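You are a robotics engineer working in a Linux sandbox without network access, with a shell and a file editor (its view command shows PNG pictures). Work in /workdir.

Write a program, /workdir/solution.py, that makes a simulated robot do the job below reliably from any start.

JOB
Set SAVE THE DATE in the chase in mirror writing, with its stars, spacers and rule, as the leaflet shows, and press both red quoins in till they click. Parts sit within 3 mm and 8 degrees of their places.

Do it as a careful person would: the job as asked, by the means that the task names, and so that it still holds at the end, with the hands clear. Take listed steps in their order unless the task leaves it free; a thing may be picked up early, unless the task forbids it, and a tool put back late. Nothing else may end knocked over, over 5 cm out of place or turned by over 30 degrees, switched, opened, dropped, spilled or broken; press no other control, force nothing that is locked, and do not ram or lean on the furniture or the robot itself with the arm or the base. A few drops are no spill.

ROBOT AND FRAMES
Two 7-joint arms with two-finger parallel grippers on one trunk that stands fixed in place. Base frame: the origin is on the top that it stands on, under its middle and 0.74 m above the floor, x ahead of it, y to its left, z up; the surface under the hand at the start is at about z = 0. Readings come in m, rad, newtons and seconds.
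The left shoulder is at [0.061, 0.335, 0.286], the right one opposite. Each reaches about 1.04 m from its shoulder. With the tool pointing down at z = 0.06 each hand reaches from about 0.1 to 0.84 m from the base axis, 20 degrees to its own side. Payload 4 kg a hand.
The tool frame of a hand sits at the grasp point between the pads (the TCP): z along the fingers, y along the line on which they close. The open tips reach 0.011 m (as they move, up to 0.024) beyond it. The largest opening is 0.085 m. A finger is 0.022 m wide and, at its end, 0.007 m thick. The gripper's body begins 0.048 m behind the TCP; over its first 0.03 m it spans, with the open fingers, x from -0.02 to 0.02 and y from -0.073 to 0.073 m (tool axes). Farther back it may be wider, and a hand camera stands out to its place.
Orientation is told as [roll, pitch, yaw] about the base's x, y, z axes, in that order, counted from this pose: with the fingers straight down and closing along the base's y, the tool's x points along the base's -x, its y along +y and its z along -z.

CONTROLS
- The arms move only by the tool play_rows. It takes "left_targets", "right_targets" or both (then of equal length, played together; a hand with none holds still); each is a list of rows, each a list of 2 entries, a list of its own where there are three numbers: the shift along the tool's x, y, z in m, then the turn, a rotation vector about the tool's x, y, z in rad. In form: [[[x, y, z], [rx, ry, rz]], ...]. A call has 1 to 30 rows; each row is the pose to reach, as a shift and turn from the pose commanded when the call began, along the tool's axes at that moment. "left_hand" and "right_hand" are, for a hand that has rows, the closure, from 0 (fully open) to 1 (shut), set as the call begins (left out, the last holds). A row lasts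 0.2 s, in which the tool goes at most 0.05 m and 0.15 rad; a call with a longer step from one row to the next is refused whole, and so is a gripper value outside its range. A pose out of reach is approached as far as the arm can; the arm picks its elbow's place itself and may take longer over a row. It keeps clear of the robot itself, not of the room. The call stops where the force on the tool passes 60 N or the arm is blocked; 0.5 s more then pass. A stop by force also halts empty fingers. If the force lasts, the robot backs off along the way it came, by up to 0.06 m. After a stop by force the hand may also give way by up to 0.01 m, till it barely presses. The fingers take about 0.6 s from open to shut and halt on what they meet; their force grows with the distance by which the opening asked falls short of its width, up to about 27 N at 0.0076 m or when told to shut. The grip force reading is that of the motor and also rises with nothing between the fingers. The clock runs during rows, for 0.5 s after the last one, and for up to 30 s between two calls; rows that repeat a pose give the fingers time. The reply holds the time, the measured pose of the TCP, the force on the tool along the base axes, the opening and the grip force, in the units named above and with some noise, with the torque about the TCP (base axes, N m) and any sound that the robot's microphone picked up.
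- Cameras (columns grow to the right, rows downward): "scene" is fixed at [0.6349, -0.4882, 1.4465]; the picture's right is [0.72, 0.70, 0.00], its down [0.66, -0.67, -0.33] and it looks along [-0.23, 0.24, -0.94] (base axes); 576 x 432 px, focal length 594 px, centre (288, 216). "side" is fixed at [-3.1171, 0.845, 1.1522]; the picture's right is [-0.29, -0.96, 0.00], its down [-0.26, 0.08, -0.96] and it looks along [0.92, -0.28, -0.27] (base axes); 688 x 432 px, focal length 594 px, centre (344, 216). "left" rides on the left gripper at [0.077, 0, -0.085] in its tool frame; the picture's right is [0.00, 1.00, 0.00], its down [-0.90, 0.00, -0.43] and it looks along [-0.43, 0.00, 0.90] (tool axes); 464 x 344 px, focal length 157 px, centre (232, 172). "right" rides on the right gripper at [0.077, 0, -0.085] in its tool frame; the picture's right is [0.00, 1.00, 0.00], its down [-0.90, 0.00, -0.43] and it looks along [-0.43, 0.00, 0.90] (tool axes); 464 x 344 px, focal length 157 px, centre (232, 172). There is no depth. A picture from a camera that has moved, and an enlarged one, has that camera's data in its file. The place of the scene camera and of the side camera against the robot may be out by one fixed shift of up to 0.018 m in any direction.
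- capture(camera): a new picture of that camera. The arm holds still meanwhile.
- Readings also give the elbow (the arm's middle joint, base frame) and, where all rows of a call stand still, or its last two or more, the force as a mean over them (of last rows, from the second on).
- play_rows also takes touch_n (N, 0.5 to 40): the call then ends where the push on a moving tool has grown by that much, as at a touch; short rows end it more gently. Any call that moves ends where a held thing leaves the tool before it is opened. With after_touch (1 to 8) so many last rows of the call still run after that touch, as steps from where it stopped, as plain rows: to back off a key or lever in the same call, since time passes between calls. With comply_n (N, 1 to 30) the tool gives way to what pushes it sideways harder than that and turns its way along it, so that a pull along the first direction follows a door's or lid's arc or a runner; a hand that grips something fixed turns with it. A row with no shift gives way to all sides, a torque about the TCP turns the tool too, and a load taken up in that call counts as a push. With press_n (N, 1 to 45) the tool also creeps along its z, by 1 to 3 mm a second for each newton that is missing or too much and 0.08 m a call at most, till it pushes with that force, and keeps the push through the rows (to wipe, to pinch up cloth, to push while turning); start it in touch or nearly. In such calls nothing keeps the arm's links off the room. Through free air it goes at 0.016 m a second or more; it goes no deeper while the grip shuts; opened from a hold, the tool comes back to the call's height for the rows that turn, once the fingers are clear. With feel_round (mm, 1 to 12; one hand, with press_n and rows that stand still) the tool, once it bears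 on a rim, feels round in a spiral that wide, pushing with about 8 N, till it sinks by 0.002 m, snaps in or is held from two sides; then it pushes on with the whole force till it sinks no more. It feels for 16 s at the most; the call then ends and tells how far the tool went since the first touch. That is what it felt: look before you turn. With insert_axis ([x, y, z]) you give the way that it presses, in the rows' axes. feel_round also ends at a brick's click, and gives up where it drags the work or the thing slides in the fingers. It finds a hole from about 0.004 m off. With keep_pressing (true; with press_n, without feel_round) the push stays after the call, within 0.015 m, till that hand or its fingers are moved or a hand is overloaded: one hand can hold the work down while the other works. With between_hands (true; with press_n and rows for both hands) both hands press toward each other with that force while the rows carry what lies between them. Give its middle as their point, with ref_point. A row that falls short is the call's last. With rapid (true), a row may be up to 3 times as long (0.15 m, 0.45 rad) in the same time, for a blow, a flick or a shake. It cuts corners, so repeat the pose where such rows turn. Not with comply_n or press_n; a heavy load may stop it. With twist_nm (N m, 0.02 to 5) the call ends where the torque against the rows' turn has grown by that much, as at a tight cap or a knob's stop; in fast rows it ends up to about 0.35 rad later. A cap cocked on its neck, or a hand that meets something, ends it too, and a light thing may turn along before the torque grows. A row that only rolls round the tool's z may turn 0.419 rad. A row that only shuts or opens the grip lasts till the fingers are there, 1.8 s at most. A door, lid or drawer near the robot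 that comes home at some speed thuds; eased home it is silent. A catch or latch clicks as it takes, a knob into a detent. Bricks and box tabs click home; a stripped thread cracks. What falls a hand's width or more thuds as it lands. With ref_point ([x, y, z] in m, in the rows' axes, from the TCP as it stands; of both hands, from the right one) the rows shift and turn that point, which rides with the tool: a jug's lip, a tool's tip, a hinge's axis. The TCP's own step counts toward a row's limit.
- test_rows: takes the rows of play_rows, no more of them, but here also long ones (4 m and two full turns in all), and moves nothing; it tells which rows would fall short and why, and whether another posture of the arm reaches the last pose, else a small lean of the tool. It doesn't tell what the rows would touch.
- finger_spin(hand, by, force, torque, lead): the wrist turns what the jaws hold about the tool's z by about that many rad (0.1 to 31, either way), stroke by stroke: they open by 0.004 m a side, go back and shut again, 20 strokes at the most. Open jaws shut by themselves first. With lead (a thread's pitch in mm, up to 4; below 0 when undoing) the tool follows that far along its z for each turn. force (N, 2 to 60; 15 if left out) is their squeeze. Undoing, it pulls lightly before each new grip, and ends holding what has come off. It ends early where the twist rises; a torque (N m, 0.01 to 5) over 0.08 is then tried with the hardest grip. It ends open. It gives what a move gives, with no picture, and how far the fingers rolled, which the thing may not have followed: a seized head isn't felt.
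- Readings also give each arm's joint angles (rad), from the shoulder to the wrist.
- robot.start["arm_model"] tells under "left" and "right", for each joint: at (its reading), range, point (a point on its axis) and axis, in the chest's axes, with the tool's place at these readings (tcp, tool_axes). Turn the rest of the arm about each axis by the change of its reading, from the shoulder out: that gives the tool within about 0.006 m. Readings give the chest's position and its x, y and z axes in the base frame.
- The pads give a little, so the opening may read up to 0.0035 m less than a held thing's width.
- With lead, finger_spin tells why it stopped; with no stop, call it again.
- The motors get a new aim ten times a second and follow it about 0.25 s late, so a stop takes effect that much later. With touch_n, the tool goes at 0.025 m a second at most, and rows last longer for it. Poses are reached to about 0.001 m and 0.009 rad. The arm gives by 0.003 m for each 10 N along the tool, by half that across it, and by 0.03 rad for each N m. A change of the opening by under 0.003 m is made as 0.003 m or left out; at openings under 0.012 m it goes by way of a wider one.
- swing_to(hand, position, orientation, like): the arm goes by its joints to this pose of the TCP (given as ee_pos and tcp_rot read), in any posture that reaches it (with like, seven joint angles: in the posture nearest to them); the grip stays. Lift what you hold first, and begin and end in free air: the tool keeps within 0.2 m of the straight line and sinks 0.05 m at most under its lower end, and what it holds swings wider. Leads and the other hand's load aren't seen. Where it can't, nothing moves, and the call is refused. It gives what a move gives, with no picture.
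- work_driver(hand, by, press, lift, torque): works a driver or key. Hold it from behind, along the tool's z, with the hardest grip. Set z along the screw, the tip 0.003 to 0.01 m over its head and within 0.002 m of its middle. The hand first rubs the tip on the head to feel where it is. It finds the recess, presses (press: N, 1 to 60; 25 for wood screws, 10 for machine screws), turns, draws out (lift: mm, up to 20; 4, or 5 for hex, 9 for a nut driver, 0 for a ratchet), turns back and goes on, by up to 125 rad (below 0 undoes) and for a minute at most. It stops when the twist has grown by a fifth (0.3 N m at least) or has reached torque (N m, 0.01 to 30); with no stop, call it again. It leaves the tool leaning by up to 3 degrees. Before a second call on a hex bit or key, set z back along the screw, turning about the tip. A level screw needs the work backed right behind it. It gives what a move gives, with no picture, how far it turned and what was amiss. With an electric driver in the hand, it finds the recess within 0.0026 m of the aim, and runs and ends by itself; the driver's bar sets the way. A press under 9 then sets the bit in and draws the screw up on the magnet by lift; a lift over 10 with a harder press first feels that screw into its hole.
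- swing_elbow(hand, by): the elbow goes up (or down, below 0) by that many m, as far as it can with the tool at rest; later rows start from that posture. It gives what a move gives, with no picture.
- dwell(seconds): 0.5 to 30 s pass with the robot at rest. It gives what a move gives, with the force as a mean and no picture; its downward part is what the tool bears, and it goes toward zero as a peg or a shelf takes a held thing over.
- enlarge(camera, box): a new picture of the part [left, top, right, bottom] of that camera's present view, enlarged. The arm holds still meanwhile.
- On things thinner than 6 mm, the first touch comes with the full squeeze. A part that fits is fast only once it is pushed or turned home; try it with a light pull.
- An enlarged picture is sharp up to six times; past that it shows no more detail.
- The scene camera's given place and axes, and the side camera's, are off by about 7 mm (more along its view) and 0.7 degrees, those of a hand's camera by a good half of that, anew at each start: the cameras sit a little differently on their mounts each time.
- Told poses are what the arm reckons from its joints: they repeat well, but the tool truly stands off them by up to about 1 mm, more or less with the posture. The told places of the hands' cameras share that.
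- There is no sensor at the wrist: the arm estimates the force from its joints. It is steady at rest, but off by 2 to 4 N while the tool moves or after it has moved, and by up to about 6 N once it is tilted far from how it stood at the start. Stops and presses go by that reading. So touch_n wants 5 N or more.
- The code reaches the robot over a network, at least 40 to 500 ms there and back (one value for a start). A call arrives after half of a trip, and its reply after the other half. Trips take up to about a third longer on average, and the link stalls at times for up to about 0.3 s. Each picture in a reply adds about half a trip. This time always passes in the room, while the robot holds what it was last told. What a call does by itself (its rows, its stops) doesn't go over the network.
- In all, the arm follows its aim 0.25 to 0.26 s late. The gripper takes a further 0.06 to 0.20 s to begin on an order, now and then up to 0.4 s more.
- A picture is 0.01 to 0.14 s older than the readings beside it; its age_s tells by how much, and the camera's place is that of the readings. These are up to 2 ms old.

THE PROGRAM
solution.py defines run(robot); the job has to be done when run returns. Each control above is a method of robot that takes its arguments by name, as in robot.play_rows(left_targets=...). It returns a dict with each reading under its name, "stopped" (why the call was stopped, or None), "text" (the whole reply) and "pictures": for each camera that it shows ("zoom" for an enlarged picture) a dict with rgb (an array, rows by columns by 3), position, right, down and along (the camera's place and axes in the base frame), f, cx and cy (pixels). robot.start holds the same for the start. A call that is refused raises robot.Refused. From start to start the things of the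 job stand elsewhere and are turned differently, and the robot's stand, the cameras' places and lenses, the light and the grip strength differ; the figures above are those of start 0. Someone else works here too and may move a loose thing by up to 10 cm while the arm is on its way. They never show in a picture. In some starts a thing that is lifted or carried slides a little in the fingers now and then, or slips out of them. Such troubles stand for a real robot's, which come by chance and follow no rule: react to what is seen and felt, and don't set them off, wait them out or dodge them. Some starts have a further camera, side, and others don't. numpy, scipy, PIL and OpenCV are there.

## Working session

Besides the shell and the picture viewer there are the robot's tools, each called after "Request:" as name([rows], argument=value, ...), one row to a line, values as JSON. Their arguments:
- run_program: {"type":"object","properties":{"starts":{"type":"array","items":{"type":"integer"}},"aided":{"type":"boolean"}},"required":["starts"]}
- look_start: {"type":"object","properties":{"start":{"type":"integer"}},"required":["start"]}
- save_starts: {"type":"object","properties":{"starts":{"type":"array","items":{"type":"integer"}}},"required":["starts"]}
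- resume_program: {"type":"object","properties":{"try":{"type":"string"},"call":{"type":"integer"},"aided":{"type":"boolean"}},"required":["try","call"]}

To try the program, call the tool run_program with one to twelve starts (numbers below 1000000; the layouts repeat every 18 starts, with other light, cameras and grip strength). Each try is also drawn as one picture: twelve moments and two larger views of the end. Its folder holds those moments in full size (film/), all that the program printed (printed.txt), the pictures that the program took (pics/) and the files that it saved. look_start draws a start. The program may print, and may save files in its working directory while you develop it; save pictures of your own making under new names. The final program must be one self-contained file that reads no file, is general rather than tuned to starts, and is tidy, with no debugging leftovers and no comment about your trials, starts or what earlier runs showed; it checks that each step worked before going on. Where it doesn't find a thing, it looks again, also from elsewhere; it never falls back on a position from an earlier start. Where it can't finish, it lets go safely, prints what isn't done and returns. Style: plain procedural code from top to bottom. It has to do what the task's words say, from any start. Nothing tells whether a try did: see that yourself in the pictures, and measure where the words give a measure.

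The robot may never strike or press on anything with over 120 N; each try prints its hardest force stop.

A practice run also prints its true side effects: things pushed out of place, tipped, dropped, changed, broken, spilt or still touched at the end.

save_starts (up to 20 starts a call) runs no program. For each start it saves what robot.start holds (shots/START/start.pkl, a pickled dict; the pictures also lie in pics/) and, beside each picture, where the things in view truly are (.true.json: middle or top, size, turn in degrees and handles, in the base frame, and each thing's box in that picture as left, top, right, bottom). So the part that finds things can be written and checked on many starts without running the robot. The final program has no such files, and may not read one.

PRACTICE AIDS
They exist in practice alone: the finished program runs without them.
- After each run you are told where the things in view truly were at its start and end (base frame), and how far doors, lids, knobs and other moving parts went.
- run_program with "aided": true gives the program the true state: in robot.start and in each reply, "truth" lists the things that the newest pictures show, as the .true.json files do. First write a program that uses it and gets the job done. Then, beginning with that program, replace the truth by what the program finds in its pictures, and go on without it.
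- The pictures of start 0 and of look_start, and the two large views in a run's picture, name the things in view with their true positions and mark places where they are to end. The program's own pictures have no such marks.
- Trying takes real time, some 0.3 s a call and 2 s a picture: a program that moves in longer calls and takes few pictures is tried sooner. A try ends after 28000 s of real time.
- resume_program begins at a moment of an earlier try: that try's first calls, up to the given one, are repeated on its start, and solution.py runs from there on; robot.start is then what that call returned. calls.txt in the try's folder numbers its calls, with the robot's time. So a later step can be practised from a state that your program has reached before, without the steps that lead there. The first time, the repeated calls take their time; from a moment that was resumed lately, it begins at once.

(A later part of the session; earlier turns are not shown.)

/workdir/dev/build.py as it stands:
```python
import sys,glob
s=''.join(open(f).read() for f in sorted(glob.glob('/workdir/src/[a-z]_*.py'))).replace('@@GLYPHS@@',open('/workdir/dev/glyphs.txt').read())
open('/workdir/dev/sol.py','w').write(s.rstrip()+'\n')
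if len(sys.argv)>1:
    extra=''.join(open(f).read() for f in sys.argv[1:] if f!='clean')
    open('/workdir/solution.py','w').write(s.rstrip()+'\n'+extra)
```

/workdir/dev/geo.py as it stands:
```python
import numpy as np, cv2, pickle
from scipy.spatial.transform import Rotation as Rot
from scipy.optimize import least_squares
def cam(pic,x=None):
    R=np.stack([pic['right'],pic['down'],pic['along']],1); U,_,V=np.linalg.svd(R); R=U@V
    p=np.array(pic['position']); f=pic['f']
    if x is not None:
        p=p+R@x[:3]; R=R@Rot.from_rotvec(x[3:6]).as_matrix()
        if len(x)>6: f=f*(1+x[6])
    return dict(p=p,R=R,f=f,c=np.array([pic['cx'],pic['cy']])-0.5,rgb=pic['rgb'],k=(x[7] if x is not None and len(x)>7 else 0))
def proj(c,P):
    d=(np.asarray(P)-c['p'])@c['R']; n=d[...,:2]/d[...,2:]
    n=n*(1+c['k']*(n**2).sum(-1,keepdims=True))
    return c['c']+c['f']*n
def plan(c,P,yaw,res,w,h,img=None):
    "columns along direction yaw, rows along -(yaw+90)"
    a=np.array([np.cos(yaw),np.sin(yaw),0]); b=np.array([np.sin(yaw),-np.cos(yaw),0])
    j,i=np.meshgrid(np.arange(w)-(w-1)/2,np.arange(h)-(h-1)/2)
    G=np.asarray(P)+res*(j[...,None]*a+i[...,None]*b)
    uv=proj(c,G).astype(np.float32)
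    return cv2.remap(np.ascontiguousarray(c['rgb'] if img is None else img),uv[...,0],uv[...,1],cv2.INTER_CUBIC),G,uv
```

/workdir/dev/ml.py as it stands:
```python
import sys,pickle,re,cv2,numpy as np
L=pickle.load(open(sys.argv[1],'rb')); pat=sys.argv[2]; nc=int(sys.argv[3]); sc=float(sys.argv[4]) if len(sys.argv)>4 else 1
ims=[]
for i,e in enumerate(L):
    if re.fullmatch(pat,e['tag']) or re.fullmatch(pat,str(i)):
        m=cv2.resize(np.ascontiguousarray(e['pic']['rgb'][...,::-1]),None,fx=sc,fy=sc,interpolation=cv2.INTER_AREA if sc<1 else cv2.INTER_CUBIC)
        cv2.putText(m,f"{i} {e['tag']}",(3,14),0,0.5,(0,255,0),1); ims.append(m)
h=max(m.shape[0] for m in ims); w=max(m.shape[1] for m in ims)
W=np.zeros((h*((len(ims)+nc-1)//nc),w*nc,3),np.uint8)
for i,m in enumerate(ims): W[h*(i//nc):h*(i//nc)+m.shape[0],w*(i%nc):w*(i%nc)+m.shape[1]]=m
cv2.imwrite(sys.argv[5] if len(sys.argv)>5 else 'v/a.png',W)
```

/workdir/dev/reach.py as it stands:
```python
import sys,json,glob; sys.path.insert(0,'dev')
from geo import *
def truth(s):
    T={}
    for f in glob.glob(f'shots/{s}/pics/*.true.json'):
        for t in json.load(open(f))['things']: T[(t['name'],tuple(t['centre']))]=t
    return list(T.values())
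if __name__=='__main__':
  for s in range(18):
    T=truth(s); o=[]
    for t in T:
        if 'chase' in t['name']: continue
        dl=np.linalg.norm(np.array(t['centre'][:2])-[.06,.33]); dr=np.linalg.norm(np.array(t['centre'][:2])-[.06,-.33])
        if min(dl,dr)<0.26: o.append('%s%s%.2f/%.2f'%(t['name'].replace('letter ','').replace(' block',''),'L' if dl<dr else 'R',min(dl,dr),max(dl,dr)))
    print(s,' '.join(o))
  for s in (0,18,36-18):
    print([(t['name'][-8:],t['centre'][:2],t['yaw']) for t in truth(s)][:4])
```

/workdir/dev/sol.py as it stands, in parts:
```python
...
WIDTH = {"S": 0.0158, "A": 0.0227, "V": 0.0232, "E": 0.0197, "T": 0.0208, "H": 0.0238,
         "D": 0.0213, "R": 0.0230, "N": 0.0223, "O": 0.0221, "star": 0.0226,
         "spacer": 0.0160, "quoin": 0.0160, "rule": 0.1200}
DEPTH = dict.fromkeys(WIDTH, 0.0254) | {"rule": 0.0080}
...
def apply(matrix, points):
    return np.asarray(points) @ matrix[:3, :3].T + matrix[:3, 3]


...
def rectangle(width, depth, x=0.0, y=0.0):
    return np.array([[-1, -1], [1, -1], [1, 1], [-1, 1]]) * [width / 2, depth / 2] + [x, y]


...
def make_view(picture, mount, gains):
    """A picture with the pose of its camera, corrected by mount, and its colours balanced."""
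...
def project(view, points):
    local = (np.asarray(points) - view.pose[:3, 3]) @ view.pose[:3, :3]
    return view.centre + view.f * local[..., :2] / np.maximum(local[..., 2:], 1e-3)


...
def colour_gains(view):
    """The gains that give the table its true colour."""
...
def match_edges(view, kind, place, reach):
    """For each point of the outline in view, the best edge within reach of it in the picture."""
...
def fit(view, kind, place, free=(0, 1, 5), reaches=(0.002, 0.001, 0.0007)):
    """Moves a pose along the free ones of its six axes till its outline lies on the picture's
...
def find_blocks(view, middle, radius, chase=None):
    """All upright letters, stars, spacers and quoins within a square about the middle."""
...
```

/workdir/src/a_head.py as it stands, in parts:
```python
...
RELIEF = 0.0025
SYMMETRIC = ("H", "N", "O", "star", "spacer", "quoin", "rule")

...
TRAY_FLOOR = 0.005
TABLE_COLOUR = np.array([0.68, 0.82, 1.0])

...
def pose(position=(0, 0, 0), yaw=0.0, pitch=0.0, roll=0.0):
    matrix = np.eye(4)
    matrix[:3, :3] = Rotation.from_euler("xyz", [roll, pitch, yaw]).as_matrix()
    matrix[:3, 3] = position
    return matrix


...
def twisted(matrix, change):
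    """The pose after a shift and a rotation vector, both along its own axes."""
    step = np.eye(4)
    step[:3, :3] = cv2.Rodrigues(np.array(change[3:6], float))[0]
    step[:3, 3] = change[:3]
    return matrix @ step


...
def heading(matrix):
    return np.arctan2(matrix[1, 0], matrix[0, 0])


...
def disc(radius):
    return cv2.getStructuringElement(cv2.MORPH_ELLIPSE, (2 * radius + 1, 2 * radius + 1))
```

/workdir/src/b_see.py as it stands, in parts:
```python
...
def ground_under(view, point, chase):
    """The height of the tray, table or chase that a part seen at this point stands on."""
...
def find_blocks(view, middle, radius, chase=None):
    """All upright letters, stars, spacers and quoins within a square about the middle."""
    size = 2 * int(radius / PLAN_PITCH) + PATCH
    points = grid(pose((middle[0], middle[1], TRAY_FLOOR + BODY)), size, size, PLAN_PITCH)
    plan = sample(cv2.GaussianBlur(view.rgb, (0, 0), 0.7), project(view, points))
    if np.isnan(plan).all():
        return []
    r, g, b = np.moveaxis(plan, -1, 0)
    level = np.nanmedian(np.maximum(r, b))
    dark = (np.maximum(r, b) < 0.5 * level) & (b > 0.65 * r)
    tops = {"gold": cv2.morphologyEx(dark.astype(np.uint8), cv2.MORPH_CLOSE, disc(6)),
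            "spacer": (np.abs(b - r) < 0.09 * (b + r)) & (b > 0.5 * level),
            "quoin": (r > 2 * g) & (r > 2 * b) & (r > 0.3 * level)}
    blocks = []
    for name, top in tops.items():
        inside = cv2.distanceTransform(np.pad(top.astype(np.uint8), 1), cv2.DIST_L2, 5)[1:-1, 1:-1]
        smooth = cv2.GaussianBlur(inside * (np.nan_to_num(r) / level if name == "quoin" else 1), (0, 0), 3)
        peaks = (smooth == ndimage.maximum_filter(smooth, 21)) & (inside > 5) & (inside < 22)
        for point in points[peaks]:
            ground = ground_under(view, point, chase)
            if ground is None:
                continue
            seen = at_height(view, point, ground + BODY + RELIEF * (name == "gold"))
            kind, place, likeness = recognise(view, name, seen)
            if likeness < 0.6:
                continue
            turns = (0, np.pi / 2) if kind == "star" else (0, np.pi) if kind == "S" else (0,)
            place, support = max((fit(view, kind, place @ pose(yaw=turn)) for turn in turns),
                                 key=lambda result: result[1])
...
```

View /workdir/start0/pics/000_scene.png

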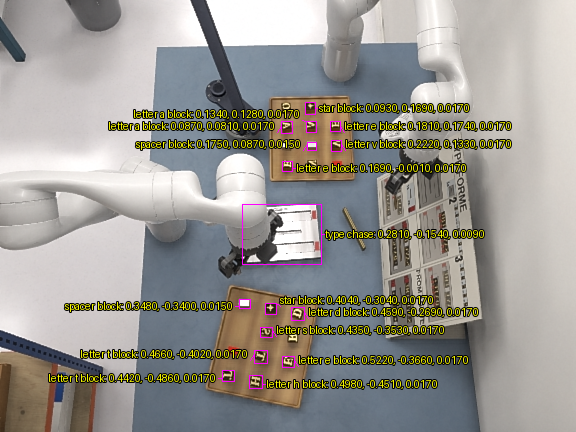

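```bash
cd /workdir && python3 - <<'E'
import pickle
for r in ('005_start1','006_start1','008_start14'):
    L=pickle.load(open(f'runs/{r}/log.pkl','rb'))
    print(r,[(i,e['tag'],round(e['pic']['f']/157.4,1),round(e['pic']['position'][2],2)) for i,e in enumerate(L)])
E
ls shots/1 shots/1/pics; cat shots/1/pics/000_left.true.json | head -c 1200
```

```text
005_start1 [(0, 'tray', 2.0, np.float64(0.23)), (1, 'trayfull', 1.0, np.float64(0.23)), (2, 'tray', 2.0, np.float64(0.17)), (3, 'trayfull', 1.0, np.float64(0.17)), (4, 'tray', 2.0, np.float64(0.23)), (5, 'trayfull', 1.0, np.float64(0.23)), (6, 'tray', 2.0, np.float64(0.23)), (7, 'trayfull', 1.0, np.float64(0.23)), (8, 'tray', 2.0, np.float64(0.17)), (9, 'trayfull', 1.0, np.float64(0.17)), (10, 'tray', 2.0, np.float64(0.17)), (11, 'trayfull', 1.0, np.float64(0.17)), (12, 'tray', 2.0, np.float64(0.22)), (13, 'trayfull', 1.0, np.float64(0.22)), (14, 'tray', 2.0, np.float64(0.22)), (15, 'trayfull', 1.0, np.float64(0.22)), (16, 'tray', 2.0, np.float64(0.21)), (17, 'trayfull', 1.0, np.float64(0.21)), (18, 'tray', 2.0, np.float64(0.23)), (19, 'trayfull', 1.0, np.float64(0.23)), (20, 'tray', 2.0, np.float64(0.23)), (21, 'trayfull', 1.0, np.float64(0.23)), (22, 'tray', 2.0, np.float64(0.27)), (23, 'trayfull', 1.0, np.float64(0.27)), (24, 'S', 6.0, np.float64(0.15)), (25, 'T', 6.0, np.float64(0.15)), (26, 'H', 6.0, np.float64(0.15)), (27, 'E', 6.0, np.float64(0.15)), (28, 'R', 6.0, np.float64(0.15)), (29, 'D', 6.0, np.float64(0.15)), (30, 'star', 6.0, np.float64(0.15)), (31, 'sp', 6.0, np.float64(0.15)), (32, 'Q', 6.0, np.float64(0.15)), (33, 'Qside', 6.0, np.float64(0.15)), (34, 'spside', 6.0, np.float64(0.15)), (35, 'Tside', 6.0, np.float64(0.15)), (36, 'Qside', 6.0, np.float64(0.15)), (37, 'spside', 6.0, np.float64(0.15)), (38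, 'Tside', 6.0, np.float64(0.15)), (39, 'chase', 1.6, np.float64(0.19)), (40, 'corner', 6.0, np.float64(0.19)), (41, 'corner', 6.0, np.float64(0.19)), (42, 'corner', 6.0, np.float64(0.19)), (43, 'corner', 6.0, np.float64(0.19)), (44, 'slot', 6.0, np.float64(0.19)), (45, 'slot', 6.0, np.float64(0.19)), (46, 'chase', 1.6, np.float64(0.19)), (47, 'corner', 6.0, np.float64(0.19)), (48, 'corner', 6.0, np.float64(0.19)), (49, 'corner', 6.0, np.float64(0.19)), (50, 'corner', 6.0, np.float64(0.19)), (51, 'slot', 6.0, np.float64(0.19)), (52, 'slot', 6.0, np.float64(0.19)), (53, 'chase', 1.6, np.float64(0.19)), (54, 'corner', 6.0, np.float64(0.19)), (55, 'corner', 6.0, np.float64(0.19)), (56, 'corner', 6.0, np.float64(0.19)), (57, 'corner', 6.0, np.float64(0.19)), (58, 'slot', 6.0, np.float64(0.19)), (59, 'slot', 6.0, np.float64(0.19)), (60, 'rule', 3.0, np.float64(0.18)), (61, 'rule', 3.0, np.float64(0.16)), (62, 'rule', 3.0, np.float64(0.18)), (63, 'rule', 3.0, np.float64(0.16)), (64, 'grip0', 2.5, np.float64(0.24)), (65, 'grip0.3', 2.5, np.float64(0.23)), (66, 'grip0.5', 2.5, np.float64(0.24)), (67, 'grip0.7', 2.5, np.float64(0.24)), (68, 'grip0.85', 2.5, np.float64(0.24)), (69, 'grip1', 2.5, np.float64(0.24))]
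006_start1 [(0, 'tray', 2.0, np.float64(0.23)), (1, 'tray', 2.0, np.float64(0.17)), (2, 'tray', 2.0, np.float64(0.23)), (3, 'tray', 2.0, np.float64(0.23)), (4, 'tray', 2.0, np.float64(0.17)), (5, 'tray', 2.0, np.float64(0.17)), (6, 'tray', 2.0, np.float64(0.22)), (7, 'tray', 2.0, np.float64(0.22)), (8, 'tray', 2.0, np.float64(0.21)), (9, 'tray', 2.0, np.float64(0.23)), (10, 'tray', 2.0, np.float64(0.23)), (11, 'tray', 2.0, np.float64(0.27)), (12, 'A', 6.0, np.float64(0.17)), (13, 'A2', 6.0, np.float64(0.15)), (14, 'V', 6.0, np.float64(0.15)), (15, 'E', 6.0, np.float64(0.15)), (16, 'E2', 6.0, np.float64(0.15)), (17, 'star', 6.0, np.float64(0.15)), (18, 'O', 6.0, np.float64(0.15)), (19, 'N', 6.0, np.float64(0.15)), (20, 'sp', 6.0, np.float64(0.15)), (21, 'Q', 6.0, np.float64(0.15)), (22, 'Qside', 6.0, np.float64(0.15)), (23, 'spside', 6.0, np.float64(0.15)), (24, 'Aside', 6.0, np.float64(0.15)), (25, 'Qside', 6.0, np.float64(0.15)), (26, 'spside', 6.0, np.float64(0.15)), (27, 'Aside', 6.0, np.float64(0.15)), (28, 'Qside', 6.0, np.float64(0.15)), (29, 'spside', 6.0, np.float64(0.15)), (30, 'Aside', 6.0, np.float64(0.15)), (31, 'rule', 2.5, np.float64(0.19)), (32, 'rule', 2.5, np.float64(0.17)), (33, 'rule', 2.5, np.float64(0.19)), (34, 'rule', 2.5, np.float64(0.16)), (35, 'leaf', 1.0, np.float64(0.32)), (36, 'leaf', 1.0, np.float64(0.32)), (37, 'leaf', 1.0, np.float64(0.32))]
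008_start14 [(0, 'park', 1.0, np.float64(0.62)), (1, 'park', 1.0, np.float64(0.63))]
shots/1:
pics
start.pkl

shots/1/pics:
000_left.json
000_left.png
000_left.true.json
000_right.json
000_right.png
000_right.true.json
000_scene.json
000_scene.png
000_scene.true.json
000_side.json
000_side.png
000_side.true.json
{"time_s": 0.0, "things": [{"name": "type chase", "centre": [0.327, -0.04, 0.009], "size": [0.21, 0.144, 0.018], "yaw": -169.0, "tilt": 0, "foot_top_z": [0.0, 0.018], "box": [60, 34, 166, 147]}, {"name": "letter s block", "centre": [0.404, -0.248, 0.017], "size": [0.016, 0.025, 0.023], "yaw": -90.0, "tilt": 0, "foot_top_z": [0.005, 0.028], "box": [34, 126, 54, 138]}, {"name": "letter a block", "centre": [0.26, 0.252, 0.017], "size": [0.023, 0.025, 0.023], "yaw": -68.0, "tilt": 0, "foot_top_z": [0.005, 0.028], "box": [238, 53, 252, 72]}, {"name": "letter v block", "centre": [0.402, 0.229, 0.017], "size": [0.023, 0.025, 0.023], "yaw": -78.0, "tilt": 0, "foot_top_z": [0.005, 0.028], "box": [228, 124, 240, 137]}, {"name": "letter e block", "centre": [0.387, 0.285, 0.017], "size": [0.02, 0.025, 0.023], "yaw": -74.0, "tilt": 0, "foot_top_z": [0.005, 0.028], "box": [251, 118, 262, 131]}, {"name": "spacer block", "centre": [0.337, -0.191, 0.015], "size": [0.016, 0.025, 0.02], "yaw": -80.0, "tilt": 0, "foot_top_z": [0.005, 0.026], "box": [44, 97, 65, 110]}, {"name": "letter t block", "centre": [0.404, -0.306, 0.017], "size": [0.021, 0.025, 0.023], "yaw": -95.0, "tilt": 0, "foot_top_z": [0.0
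```

```bash
cd /workdir && sed -i 's/TABLE_COLOUR = np.array(\[0.68, 0.82, 1.0\])/TABLE_COLOUR = np.array([0.74, 0.86, 1.0])/' src/a_head.py && python3 dev/build.py && cat > dev/t2.py <<'E'
import sys,pickle,time; sys.path.insert(0,'dev')
from sol import *
from reach import truth
T=truth(1)
for run,x,mid in (('005_start1','x1',(0.40,-0.25)),('006_start1','x2',(0.33,0.24))):
    L=pickle.load(open(f'runs/{run}/log.pkl','rb')); m=twisted(np.eye(4),np.load(f'dev/{x}.npy')[:6])
    h=L[0]['h']
    d=pickle.load(open('shots/1/start.pkl','rb'))
    gn=colour_gains(make_view(d['pictures'][h],np.eye(4),1)); print(gn)
    for i,e in enumerate(L):
        if not e['tag'].startswith('tray'): continue
        v=make_view(e['pic'],m,gn); t=time.time(); B=find_blocks(v,mid,0.15); t=time.time()-t
        print(i,e['tag'],'%.1fs'%t,len(B),' '.join('%s(%.1f,%.1f,%.1f|%.1f|%.2f)'%(b.kind,*(b.pose[:3,3]*1000),np.degrees(heading(b.pose)),b.score) for b in sorted(B,key=lambda b:(round(b.pose[0,3]/0.03),b.pose[1,3])))[:420])
E
python3 dev/t2.py
```

```text
[0.96528635 0.99767943 1.03703422]
0 tray 0.2s 8 T(338.1,-365.2,25.5|-82.5|1.93) quoin(337.5,-307.0,25.5|90.7|1.99) spacer(335.7,-191.3,25.5|99.9|1.96) H(404.0,-364.2,25.5|91.4|1.85) T(403.3,-306.3,25.5|-94.9|1.93) S(402.4,-248.4,25.5|-89.2|1.70) star(401.7,-190.3,25.5|99.3|1.44) D(467.7,-189.5,25.5|-97.7|1.86)
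1 trayfull 0.1s 2 quoin(337.6,-306.9,25.5|90.4|1.97) spacer(335.6,-191.4,25.5|99.0|1.76)
2 tray 0.1s 6 T(338.2,-365.3,25.5|-82.3|1.63) H(404.0,-364.3,25.5|91.4|1.77) T(403.3,-306.5,25.5|-95.1|1.96) S(402.6,-248.6,25.5|-89.8|1.94) star(401.9,-190.5,25.5|99.0|1.56) R(468.4,-247.7,25.5|-80.3|1.88)
3 trayfull 0.1s 3 T(338.2,-365.3,25.5|-82.0|1.82) quoin(337.6,-307.0,25.5|90.7|1.96) spacer(335.8,-191.6,25.5|99.5|1.97)
4 tray 0.1s 9 T(338.1,-365.2,25.5|-82.5|1.92) quoin(337.6,-307.1,25.5|90.7|1.98) H(404.0,-364.3,25.5|91.3|1.81) T(403.2,-306.4,25.5|-94.8|1.96) S(402.4,-248.6,25.5|-89.7|1.86) star(401.5,-190.6,25.5|98.9|1.64) E(469.0,-305.6,25.5|-90.1|1.88) R(468.3,-247.7,25.5|-80.6|1.90) D(467.6,-189.7,25.5|-97.6|1.92)
5 trayfull 0.0s 1 quoin(337.9,-306.9,25.5|90.3|1.95)
6 tray 0.1s 5 T(338.2,-365.3,25.5|-82.4|1.90) quoin(337.8,-306.9,25.5|90.9|1.98) T(403.4,-306.5,25.5|-95.0|1.95) S(402.6,-248.6,25.5|-89.3|1.87) R(468.6,-247.7,25.5|-80.2|1.90)
7 trayfull 0.1s 3 quoin(338.3,-306.5,25.5|91.1|1.94) spacer(336.0,-191.7,25.5|99.8|1.98) star(401.8,-190.8,25.5|98.6|1.41)
8 tray 0.1s 5 T(338.1,-365.1,25.5|-82.6|1.92) quoin(337.7,-307.2,25.5|90.6|1.95) H(403.8,-364.2,25.5|91.3|1.84) T(403.2,-306.4,25.5|-95.1|1.94) E(468.9,-305.5,25.5|-90.0|1.92)
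9 trayfull 0.1s 3 quoin(338.0,-307.2,25.5|91.3|1.84) T(403.3,-306.4,25.5|-95.0|1.80) E(469.2,-305.4,25.5|-90.1|1.76)
10 tray 0.1s 5 quoin(337.8,-306.6,25.5|91.0|1.93) T(403.3,-306.5,25.5|-95.1|1.93) S(402.6,-248.5,25.5|-89.9|1.91) E(469.2,-305.6,25.5|-90.0|1.85) R(468.5,-247.6,25.5|-80.3|1.95)
11 trayfull 0.1s 4 quoin(338.1,-305.4,25.5|90.5|1.61) spacer(336.0,-191.5,25.5|99.7|1.98) star(401.7,-190.5,25.5|99.2|1.56) D(467.8,-189.6,25.5|-97.7|1.85)
12 tray 0.1s 4 quoin(337.3,-306.6,25.5|90.5|1.97) T(403.3,-306.1,25.5|-95.1|1.86) S(402.4,-248.3,25.5|-90.3|1.89) R(468.4,-247.4,25.5|-80.3|1.89)
13 trayfull 0.0s 2 quoin(337.9,-306.3,25.5|90.7|1.74) spacer(335.7,-191.5,25.5|99.6|1.54)
14 tray 0.1s 5 quoin(338.1,-306.9,25.5|90.9|1.86) T(403.4,-306.5,25.5|-95.0|1.91) S(402.6,-248.6,25.5|-89.5|1.94) E(469.3,-305.6,25.5|-90.2|1.93) R(468.6,-247.7,25.5|-80.4|1.92)
15 trayfull 0.1s 4 quoin(338.6,-306.6,25.5|90.8|1.86) spacer(336.2,-191.6,25.5|99.7|1.98) R(468.8,-247.8,25.5|-80.8|1.81) T(467.3,-194.4,25.5|-96.6|1.45)
16 tray 0.1s 4 quoin(337.7,-306.3,25.5|90.9|1.60) T(403.3,-306.7,25.5|-95.1|1.85) S(402.4,-248.7,25.5|-89.5|1.90) R(468.3,-247.8,25.5|-80.5|1.90)
17 trayfull 0.1s 2 quoin(338.3,-305.4,25.5|90.0|1.52) spacer(335.9,-191.6,25.5|99.4|1.68)
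18 tray 0.1s 7 quoin(337.9,-306.8,25.5|90.7|1.97) spacer(336.0,-191.6,25.5|99.8|1.98) T(403.3,-306.3,25.5|-95.2|1.96) S(402.5,-248.4,25.5|-89.5|1.94) star(401.7,-190.5,25.5|98.9|1.62) E(469.0,-305.3,25.5|-89.9|1.93) R(468.4,-247.5,25.5|-80.2|1.89)
19 trayfull 0.1s 2 quoin(338.5,-306.7,25.5|90.8|1.91) spacer(336.0,-191.6,25.5|99.6|1.98)
20 tray 0.1s 8 T(338.1,-365.2,25.5|-82.5|1.87) quoin(337.8,-307.1,25.5|90.6|1.97) spacer(336.0,-191.8,25.5|99.7|1.98) H(404.0,-364.3,25.5|91.4|1.86) T(403.3,-306.4,25.5|-94.8|1.94) S(402.5,-248.6,25.5|-89.6|1.89) star(401.6,-190.8,25.5|99.3|1.56) E(469.0,-305.5,25.5|-90.0|1.88)
21 trayfull 0.1s 4 spacer(243.6,-118.5,20.5|11.9|1.27) spacer(239.0,-95.8,20.5|7.8|1.25) quoin(338.4,-307.1,25.5|90.2|1.93) spacer(336.0,-191.6,25.5|100.5|1.80)
22 tray 0.1s 5 quoin(337.8,-306.4,25.5|90.7|1.97) spacer(335.8,-191.3,25.5|99.7|1.97) star(401.6,-190.5,25.5|99.2|1.63) R(468.3,-247.5,25.5|-80.7|1.89) D(467.5,-189.5,25.5|-97.8|1.94)
23 trayfull 0.1s 2 quoin(338.1,-305.8,25.5|91.0|1.92) spacer(335.8,-191.3,25.5|99.9|1.97)
[0.98115898 0.99747562 1.0213654 ]
0 tray 0.1s 6 spacer(274.2,196.3,25.5|98.8|1.78) A(259.2,252.3,25.5|-68.0|1.90) E(288.7,139.8,25.5|-81.6|1.92) spacer(337.9,213.0,25.5|103.7|1.97) N(352.7,156.5,25.5|106.2|1.52) quoin(415.8,173.9,25.5|104.9|1.90)
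1 tray 0.1s 6 spacer(274.3,196.4,25.5|98.9|1.76) spacer(337.6,213.0,25.5|103.3|1.96) A(323.1,268.9,25.5|-81.2|1.96) N(352.5,156.6,25.5|106.4|1.48) V(401.6,229.5,25.5|-77.9|1.86) E(386.8,285.5,25.5|-74.5|1.92)
2 tray 0.1s 9 O(244.7,308.4,25.5|109.2|1.85) spacer(274.0,196.3,25.5|99.1|1.43) A(259.4,252.3,25.5|-68.0|1.95) spacer(337.9,213.1,25.5|103.6|1.97) A(323.2,269.0,25.5|-81.0|1.95) N(352.6,156.8,25.5|106.4|1.46) V(401.8,229.6,25.5|-77.7|1.94) E(387.0,285.7,25.5|-74.6|1.95) quoin(415.7,174.0,25.5|104.7|1.92)
3 tray 0.1s 6 O(244.8,308.5,25.5|109.4|1.87) spacer(274.3,196.3,25.5|98.7|1.92) spacer(338.0,212.9,25.5|103.5|1.97) V(402.0,229.5,25.5|-77.8|1.92) E(387.3,285.7,25.5|-74.4|1.92) quoin(416.1,173.6,25.5|104.7|1.95)
4 tray 0.1s 5 O(244.7,308.5,25.5|109.3|1.85) A(259.4,252.3,25.5|-68.1|1.93) A(323.4,269.0,25.5|-81.1|1.95) V(402.3,229.4,25.5|-77.8|1.60) E(387.5,285.7,25.5|-74.4|1.93)
5 tray 0.1s 6 spacer(274.6,195.9,25.5|98.9|1.96) A(259.4,252.1,25.5|-67.8|1.93) spacer(338.2,213.0,25.5|103.9|1.94) A(323.3,269.1,25.5|-80.8|1.95) V(402.3,229.9,25.5|-77.5|1.93) E(387.3,286.1,25.5|-74.0|1.89)
6 tray 0.1s 6 O(244.6,308.7,25.5|109.4|1.70) spacer(274.4,196.6,25.5|98.8|1.97) spacer(338.1,213.2,25.5|103.5|1.97) V(401.8,229.9,25.5|-77.7|1.96) E(387.1,286.1,25.5|-74.0|1.91) quoin(416.3,174.1,25.5|104.3|1.66)
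7 tray 0.1s 8 O(244.7,308.8,25.5|109.5|1.85) spacer(274.1,196.4,25.5|98.8|1.93) A(259.4,252.5,25.5|-68.1|1.94) spacer(337.8,213.1,25.5|103.5|1.97) A(323.4,269.2,25.5|-81.1|1.75) V(402.2,229.7,25.5|-77.7|1.87) E(387.4,285.9,25.5|-74.4|1.85) quoin(415.9,173.7,25.5|104.7|1.82)
8 tray 0.1s 5 spacer(274.1,195.9,25.5|98.8|1.96) spacer(337.9,212.6,25.5|103.7|1.97) A(323.3,268.9,25.5|-81.2|1.64) V(402.0,229.4,25.5|-77.8|1.93) quoin(416.0,173.2,25.5|104.6|1.89)
9 tray 0.1s 5 spacer(274.3,196.1,25.5|98.8|1.97) E(288.7,139.7,25.5|-81.6|1.89) spacer(337.9,212.7,25.5|103.5|1.98) V(401.9,229.3,25.5|-77.6|1.95) E(387.2,285.5,25.5|-74.3|1.95)
10 tray 0.1s 6 spacer(274.2,196.0,25.5|98.6|1.97) E(288.7,139.5,25.5|-81.7|1.95) spacer(337.9,212.7,25.5|103.6|1.96) A(323.3,268.8,25.5|-81.0|1.94) N(352.8,156.3,25.5|106.4|1.49) E(387.3,285.5,25.5|-74.5|1.91)
11 tray 0.1s 6 spacer(274.4,196.3,25.5|98.8|1.98) E(289.0,140.0,25.5|-81.8|1.85) spacer(338.2,213.0,25.5|104.0|1.96) N(352.9,156.7,25.5|106.3|1.52) V(402.3,229.6,25.5|-77.6|1.91) quoin(416.3,173.6,25.5|104.4|1.97)
```

```bash
cd /workdir && cat > dev/t3.py <<'E'
import sys,pickle,time; sys.path.insert(0,'dev')
from sol import *
def draw(v,B,sc=1):
    im=np.ascontiguousarray(np.clip(v.rgb,0,255).astype(np.uint8)[...,::-1]); im=cv2.resize(im,None,fx=sc,fy=sc)
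    for b in B:
        r=np.c_[rectangle(WIDTH[b.kind],DEPTH[b.kind]),np.zeros(4)]
        p=(project(v,apply(b.pose,r))+.5)*sc-.5
        cv2.polylines(im,[np.round(p*16).astype(np.int32)],True,(0,255,0),1,cv2.LINE_AA,4)
        cv2.putText(im,'%s %.2f'%(b.kind,b.score),tuple(p[0].astype(int)),0,0.4,(255,255,0),1)
    return im
if __name__=='__main__':
  ims=[]
  for run,x,mid,ids in (('005_start1','x1',(0.40,-0.25),(0,6,22,3)),('006_start1','x2',(0.33,0.24),(0,3,9,11,8))):
    L=pickle.load(open(f'runs/{run}/log.pkl','rb')); m=twisted(np.eye(4),np.load(f'dev/{x}.npy')[:6])
    h=L[0]['h']
    d=pickle.load(open('shots/1/start.pkl','rb'))
    gn=colour_gains(make_view(d['pictures'][h],np.eye(4),1))
    for i in ids:
        v=make_view(L[i]['pic'],m,gn); ims.append(draw(v,find_blocks(v,mid,0.15)))
  cv2.imwrite('v/a.png',np.vstack([np.hstack(ims[i:i+3]) for i in (0,3,6)]))
E
python3 dev/t3.py
```

```text
(no output)
```

View /workdir/v/a.png

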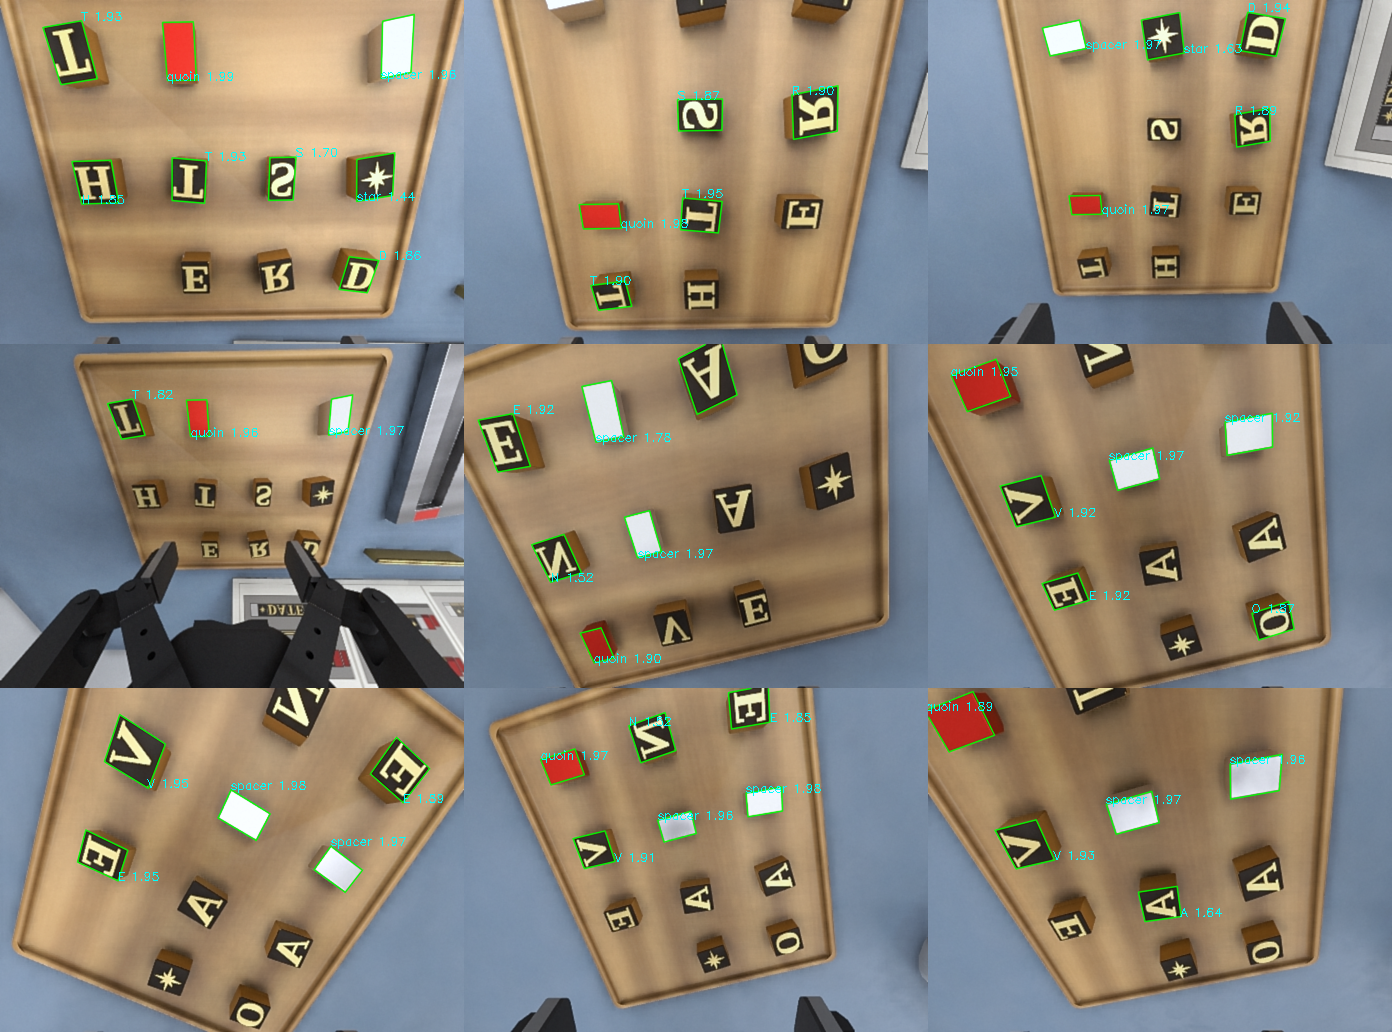

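```bash
cd /workdir && python3 - <<'E'
import re
s=open('src/b_see.py').read()
a=s.index('    r, g, b = np.moveaxis(plan, -1, 0)\n    level = np.nanmedian')
b=s.index('            ground = ground_under(view, point, chase)')
s=s[:a]+'''    r, g, b = np.moveaxis(plan, -1, 0)
    level = np.nanmedian(np.maximum(r, b))
    strokes = cv2.morphologyEx(np.log(np.nan_to_num(g, nan=level) + 10), cv2.MORPH_TOPHAT, disc(6))
    pale = (np.abs(b - r) < 0.09 * (b + r)) & (b > 0.5 * level)
    red = (r > 2 * g) & (r > 2 * b) & (r > 0.3 * level)
    evidence = {"gold": 12 * np.maximum(strokes - 0.3, 0) * (g > b), "spacer": pale,
                "quoin": red * np.nan_to_num(r) / np.percentile(r[red], 90) if red.any() else red}
    blocks = []
    for name, weight in evidence.items():
        smooth = cv2.GaussianBlur(weight.astype(np.float32), (0, 0), 8)
        wide = cv2.GaussianBlur(weight.astype(np.float32), (0, 0), 20)
        peaks = (smooth == ndimage.maximum_filter(smooth, 17)) & (smooth - wide > 0.12)
        for point in points[peaks]:
'''+s[b:]
open('src/b_see.py','w').write(s)
E
python3 dev/build.py; python3 dev/t3.py; python3 dev/t2.py | cut -c1-20 | awk '{printf "%s:%s:%s ",$1,$3,$4}'; cat dev/glyphs.txt | grep -E '"star"|"N"' -A3
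```

```text
[0.96528635:: 0:0.2s:10 1:0.2s:12 2:0.2s:8 3:0.1s:9 4:0.1s:9 5:0.1s:9 6:0.1s:7 7:0.1s:10 8:0.1s:5 9:0.1s:5 10:0.1s:7 11:0.2s:9 12:0.1s:7 13:0.1s:10 14:0.1s:7 15:0.1s:10 16:0.1s:7 17:0.1s:10 18:0.1s:9 19:0.1s:9 20:0.1s:8 21:0.1s:10 22:0.1s:10 23:0.2s:8 [0.98115898:: 0:0.1s:10 1:0.1s:7 2:0.1s:10 3:0.1s:9 4:0.1s:6 5:0.1s:7 6:0.1s:9 7:0.1s:9 8:0.1s:9 9:0.1s:9 10:0.1s:9 11:0.1s:11     "star": "0,97 -10,27 -12,26 -44,44 -26,13 -27,10 -97,0 -27,-10 -26,-13 -44,-44 -11,-26 0,-97 10,-27 "
            "12,-26 44,-44 27,-13 27,-10 96,0 26,11 44,44 12,26 10,28",
    "R": "101,91 -6,92 -35,87 -55,76 -68,54 -68,23 -58,4 -33,-12 -80,-77 -101,-83 -102,-93 -41,-94 "
         "9,-18 32,-15 33,-78 10,-83 9,-94 99,-94 99,-83 77,-78 77,76 101,82 / -12,72 8,77 33,76 31,1 "
--
    "N": "97,93 34,93 -56,-24 -56,78 -32,82 -31,92 -97,92 -97,83 -74,77 -74,-93 -56,-92 56,54 56,-77 "
         "32,-82 31,-93 98,-92 98,-82 74,-77 74,-65 74,78 97,82",
    "O": "-40,90 -69,74 -83,57 -92,38 -96,13 -96,-13 -86,-53 -66,-77 -34,-92 15,-95 53,-85 79,-63 "
         "93,-31 96,18 85,54 66,78 38,91 -2,96 / -1,81 22,76 36,65 45,48 49,21 48,-31 41,-57 28,-73 "
```

View /workdir/v/a.png

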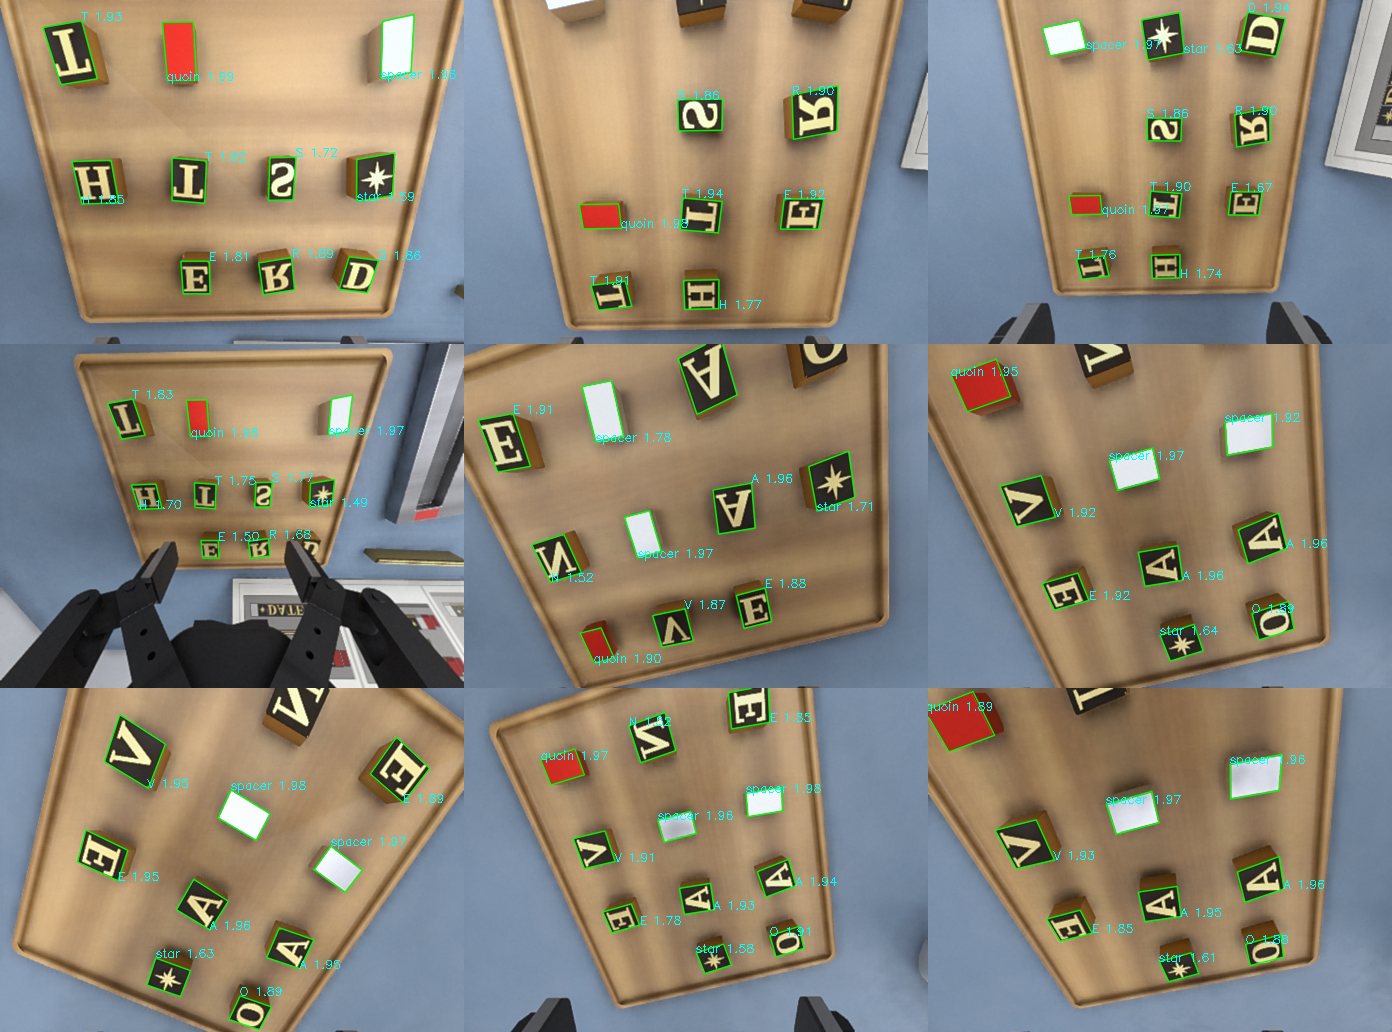

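```bash
cd /workdir && sed -i 's/SYMMETRIC = ("H", "N", "O",/SYMMETRIC = ("H", "O",/' src/a_head.py && python3 dev/build.py && python3 dev/ml.py runs/005_start1/log.pkl '39|40|41|42|43|46|47|48|49|53|54|56' 4 0.75 v/a.png; cat runs/008_start14/printed.txt | cut -c1-200
```

```text
[-1.215, -0.157, -1.072, 1.159, -0.155, 2.053, -3.065] [0.027, 0.266, 0.7009] [0.3058, 0.2809, 0.5359]
[-1.215, -0.155, -1.072, 1.159, -0.154, 2.053, -3.067] [0.0268, 0.267, 0.701] clock: 4.7
left_ee_pos: [0.3059, 0.2812, 0.5358]
left_tcp_rot: [0.0, 0.0, 0.0]
left_wrist_force: [-1
[0.335, -0.066, 0.063, 1.154, 0.003, 2.053, 2.869] [0.036, -0.344, 0.706] [0.3026, -0.2628, 0.5424]
[0.337, -0.068, 0.063, 1.155, 0.003, 2.053, 2.868] [0.035, -0.3441, 0.7062] clock: 10.4
left_ee_pos: [0.3059, 0.2812, 0.5358]
left_tcp_rot: [0.0, 0.0, 0.0]
left_wrist_force: [-
[-2.323, -1.48, -0.88, 2.192, -1.056, 2.049, -3.056] [0.341, 0.018, 0.319] [0.3562, 0.2999, 0.1503]
0.25 every row is in reach
0.24 every row is in reach
0.23 every row is in reach
0.22 left hand would fall short: row 1 (row 1: joint 4 at its end (1 is at the shoulder); short by 0.007 m and 0.0 rad; no clear posture reaches the last p
1.7129743099212646
0.18 every row is in reach
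0.16 every row is in reach
0.14 every row is in reach
0.7 left hand would fall short: row 1 (row 1: joint 6, 7 at its end (1 is at the shoulder); short by 0.581 m and 0.122 rad; another posture of the arm rea
0.72 left hand would fall short: row 1 (row 1: joint 6, 7 at its end (1 is at the shoulder); short by 0.6 m and 0.122 rad; another posture of the arm reach
0.73 left hand would fall short: row 1 (row 1: joint 6, 7 at its end (1 is at the shoulder); short by 0.609 m and 0.122 rad; another posture of the arm rea
[0.31, 0.33, 0.08] [-2.37, -1.506, -1.051, 2.419, -1.121, 1.857, -2.981] [0.3552, 0.0309, 0.3079] [0.3096, 0.3299, 0.0805] [0.002, 0.003, 1.571] None
[0.25, 0.15, 0.08] [-2.218, -1.644, -0.876, 2.459, -1.038, 2.049, -3.068] [0.3071, -0.0091, 0.2498] [0.2898, 0.2721, 0.0802] [0.002, 0.002, 1.569] None
[0.3, -0.1, 0.08] [-2.22, -1.642, -0.876, 2.461, -1.035, 2.049, -3.067] [0.307, -0.009, 0.2511] [0.2891, 0.2718, 0.0802] [0.002, 0.003, 1.571] None
[0.22, -0.27, 0.08] [-2.217, -1.635, -0.878, 2.468, -1.033, 2.047, -3.054] [0.3059, -0.01, 0.2541] [0.2879, 0.2695, 0.0803] [-0.002, 0.012, 1.564] None
[0.3, 0.0, 0.08] [-2.211, -1.637, -0.876, 2.468, -1.031, 2.049, -3.06] [0.3049, -0.011, 0.253] [0.2873, 0.268, 0.08] [0.0, 0.012, 1.562] None
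[0.4, 0.4, 0.08] [-2.628, -1.623, -1.065, 2.122, -1.333, 2.026, -3.061] [0.4217, 0.116, 0.2589] [0.4004, 0.4003, 0.0815] [0.0, 0.002, 1.572] None
0.5 [-2.04, -1.386, -1.251, 2.272, -1.225, 1.684, -2.419] [0.239, -0.0438, 0.3583] [0.3493, 0.2497, 0.0786] [0.0, -0.005, 0.499] None
-0.3 [-2.025, -1.285, -1.335, 2.265, -1.204, 1.564, -1.662] [0.2278, -0.039, 0.399] [0.3503, 0.2504, 0.0802] [-0.002, -0.002, -0.299] None
1 [-2.059, -1.443, -1.196, 2.265, -1.225, 1.765, -2.904] [0.2481, -0.0441, 0.3331] [0.35, 0.2503, 0.0801] [0.003, -0.005, 1.004] None
2.5 [-2.159, -1.642, -0.997, 2.267, -1.229, 2.051, -3.063] [0.2858, -0.023, 0.25] [0.349, 0.2513, 0.0803] [0.005, 0.0, 1.27] None
3.5 [-2.164, -1.639, -0.998, 2.271, -1.227, 2.049, -3.056] [0.2872, -0.0229, 0.252] [0.3488, 0.2523, 0.0806] [0.005, 0.003, 1.271] None
4.5 [-2.002, -1.129, -1.47, 2.271, -1.171, 1.363, -0.253] [0.2101, -0.0231, 0.4599] [0.3499, 0.2501, 0.08] [0.005, -0.002, -1.777] None
```

View /workdir/v/a.png

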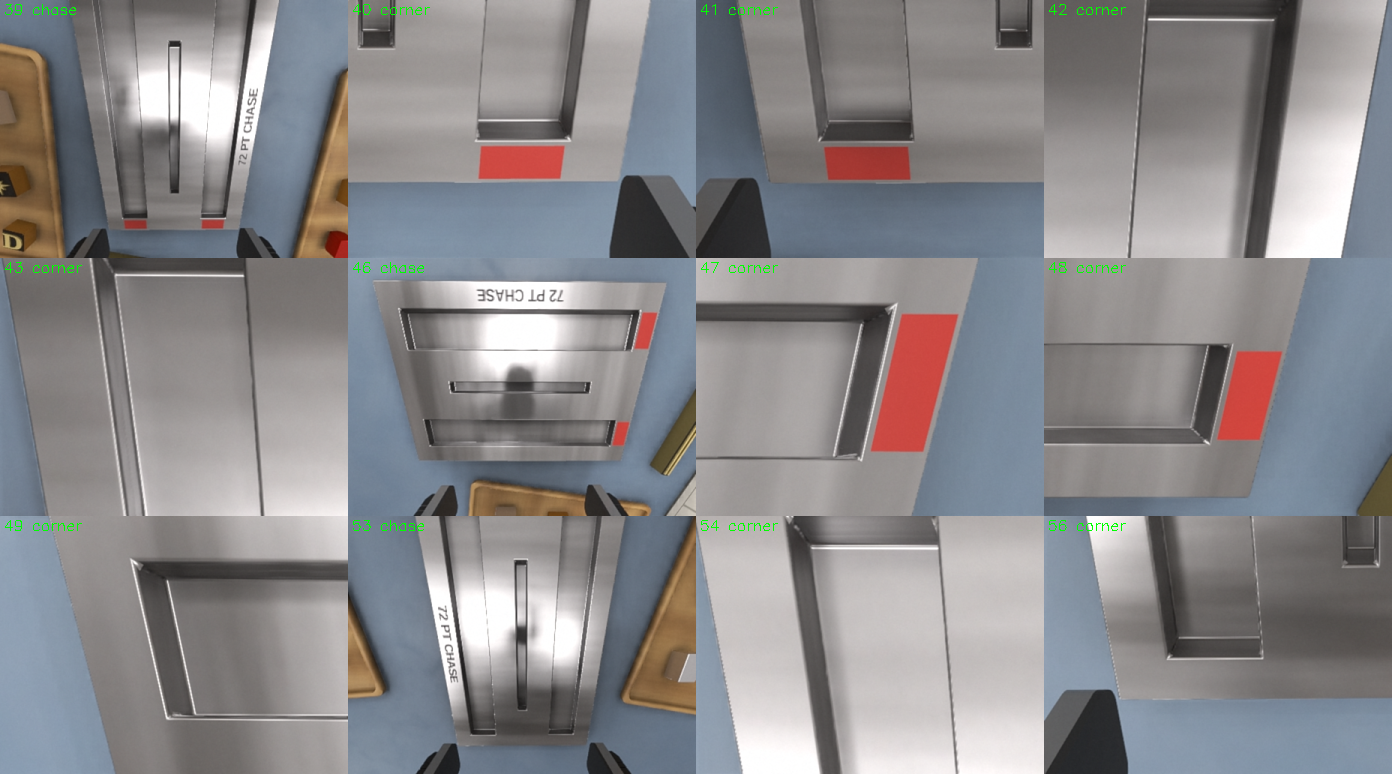

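```bash
cd /workdir && cat > dev/t4.py <<'E'
import sys,pickle,time; sys.path.insert(0,'dev')
from sol import *
L=pickle.load(open('runs/005_start1/log.pkl','rb')); m=twisted(np.eye(4),np.load('dev/x1.npy')[:6])
d=pickle.load(open('shots/1/start.pkl','rb'))
gn=colour_gains(make_view(d['pictures']['right'],np.eye(4),1))
V=[make_view(e['pic'],m,gn) for e in L if e['tag'] in('chase','corner','slot')]
C=pose((0.327,-0.04,0.018),np.radians(-169))
C,s=fit(V[7],'chase',C,reaches=(0.004,0.002,0.001)); print(C[:3,3],np.degrees(heading(C)),s)
for v in V:
    c,s=fit(v,'chase',C); r=np.linalg.inv(C)@c
    print(np.round(r[:2,3]*1000,2),round(np.degrees(heading(r)),2),round(s,2),np.round(apply(np.linalg.inv(C),v.pose[:3,3])*1000))
M=[match_edges(v,'chase',C,0.001) for v in V]
def res(x):
    c=twisted(C,[x[0],x[1],0,0,0,x[2]]); o=[]
    for v,(p,t,n,sc,g) in zip(V,M):
        p=p.copy(); outer=(np.abs(p[:,0])>0.1039)|(np.abs(p[:,1])>0.0712)
        p[outer]*=[1+x[3],1+x[4],1]; p[outer,2]=x[5]
        p[~outer]*=[1+x[6],1+x[7],1]; p[~outer,2]=x[8]
        o.append((((project(v,apply(c,p))-t)*n).sum(1)*sc)[g])
    return np.concatenate(o)*1000
r=least_squares(res,np.zeros(9),loss='soft_l1',f_scale=0.1,x_scale=1e-3)
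x=r.x; print('size',208*(1+x[3]),142.6*(1+x[4]),'z',18+x[5]*1000,'mark',97.3*(1+x[6]),42*(1+x[7]),18+x[8]*1000,'rms',np.median(abs(r.fun)),x[:3])
E
python3 dev/t4.py
```

```text
[ 0.32520393 -0.03991543  0.018     ] -169.40051587340878 0.8454106280193237
[-0.36  0.35] -0.08 0.55 [ 16.   2. 173.]
[-0.12  0.39] -0.11 0.24 [ 16.   3. 173.]
[-0.11  0.42] -0.01 0.24 [ 16.   3. 173.]
[0.   0.48] -0.03 0.05 [ 16.   3. 173.]
[0.   0.27] 0.05 0.04 [ 16.   3. 173.]
[0. 0.] -0.0 0.0 [ 16.   3. 173.]
[0. 0.] -0.0 0.0 [ 16.   3. 173.]
[0.01 0.02] -0.0 0.83 [ -1. -18. 173.]
[0.21 0.12] -0.04 0.13 [ -1. -18. 173.]
[ 0.12 -0.1 ] -0.02 0.22 [ -1. -18. 173.]
[-0.05 -0.  ] 0.04 0.06 [ -1. -18. 173.]
[-0.04 -0.08] -0.07 0.15 [ -1. -18. 173.]
[0. 0.] -0.0 0.0 [ -1. -18. 173.]
[0. 0.] -0.0 0.0 [ -1. -18. 173.]
[0.1  0.42] -0.04 0.43 [-20.   1. 173.]
[-0.    0.46] -0.18 0.04 [-20.   1. 173.]
[0.   0.44] 0.07 0.05 [-20.   1. 173.]
[-0.13  0.55] -0.06 0.17 [-20.   1. 173.]
[-0.08  0.42] -0.08 0.17 [-20.   1. 173.]
[0. 0.] -0.0 0.0 [-20.   1. 173.]
[0. 0.] -0.0 0.0 [-20.   1. 173.]
size 209.86940469589152 143.95103845110972 z 16.633090752378514 mark 96.7132462655182 41.81645461016709 18.79045366727758 rms 0.16679315976973708 [-7.38401872e-05  2.18289489e-04 -2.39387215e-04]
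```

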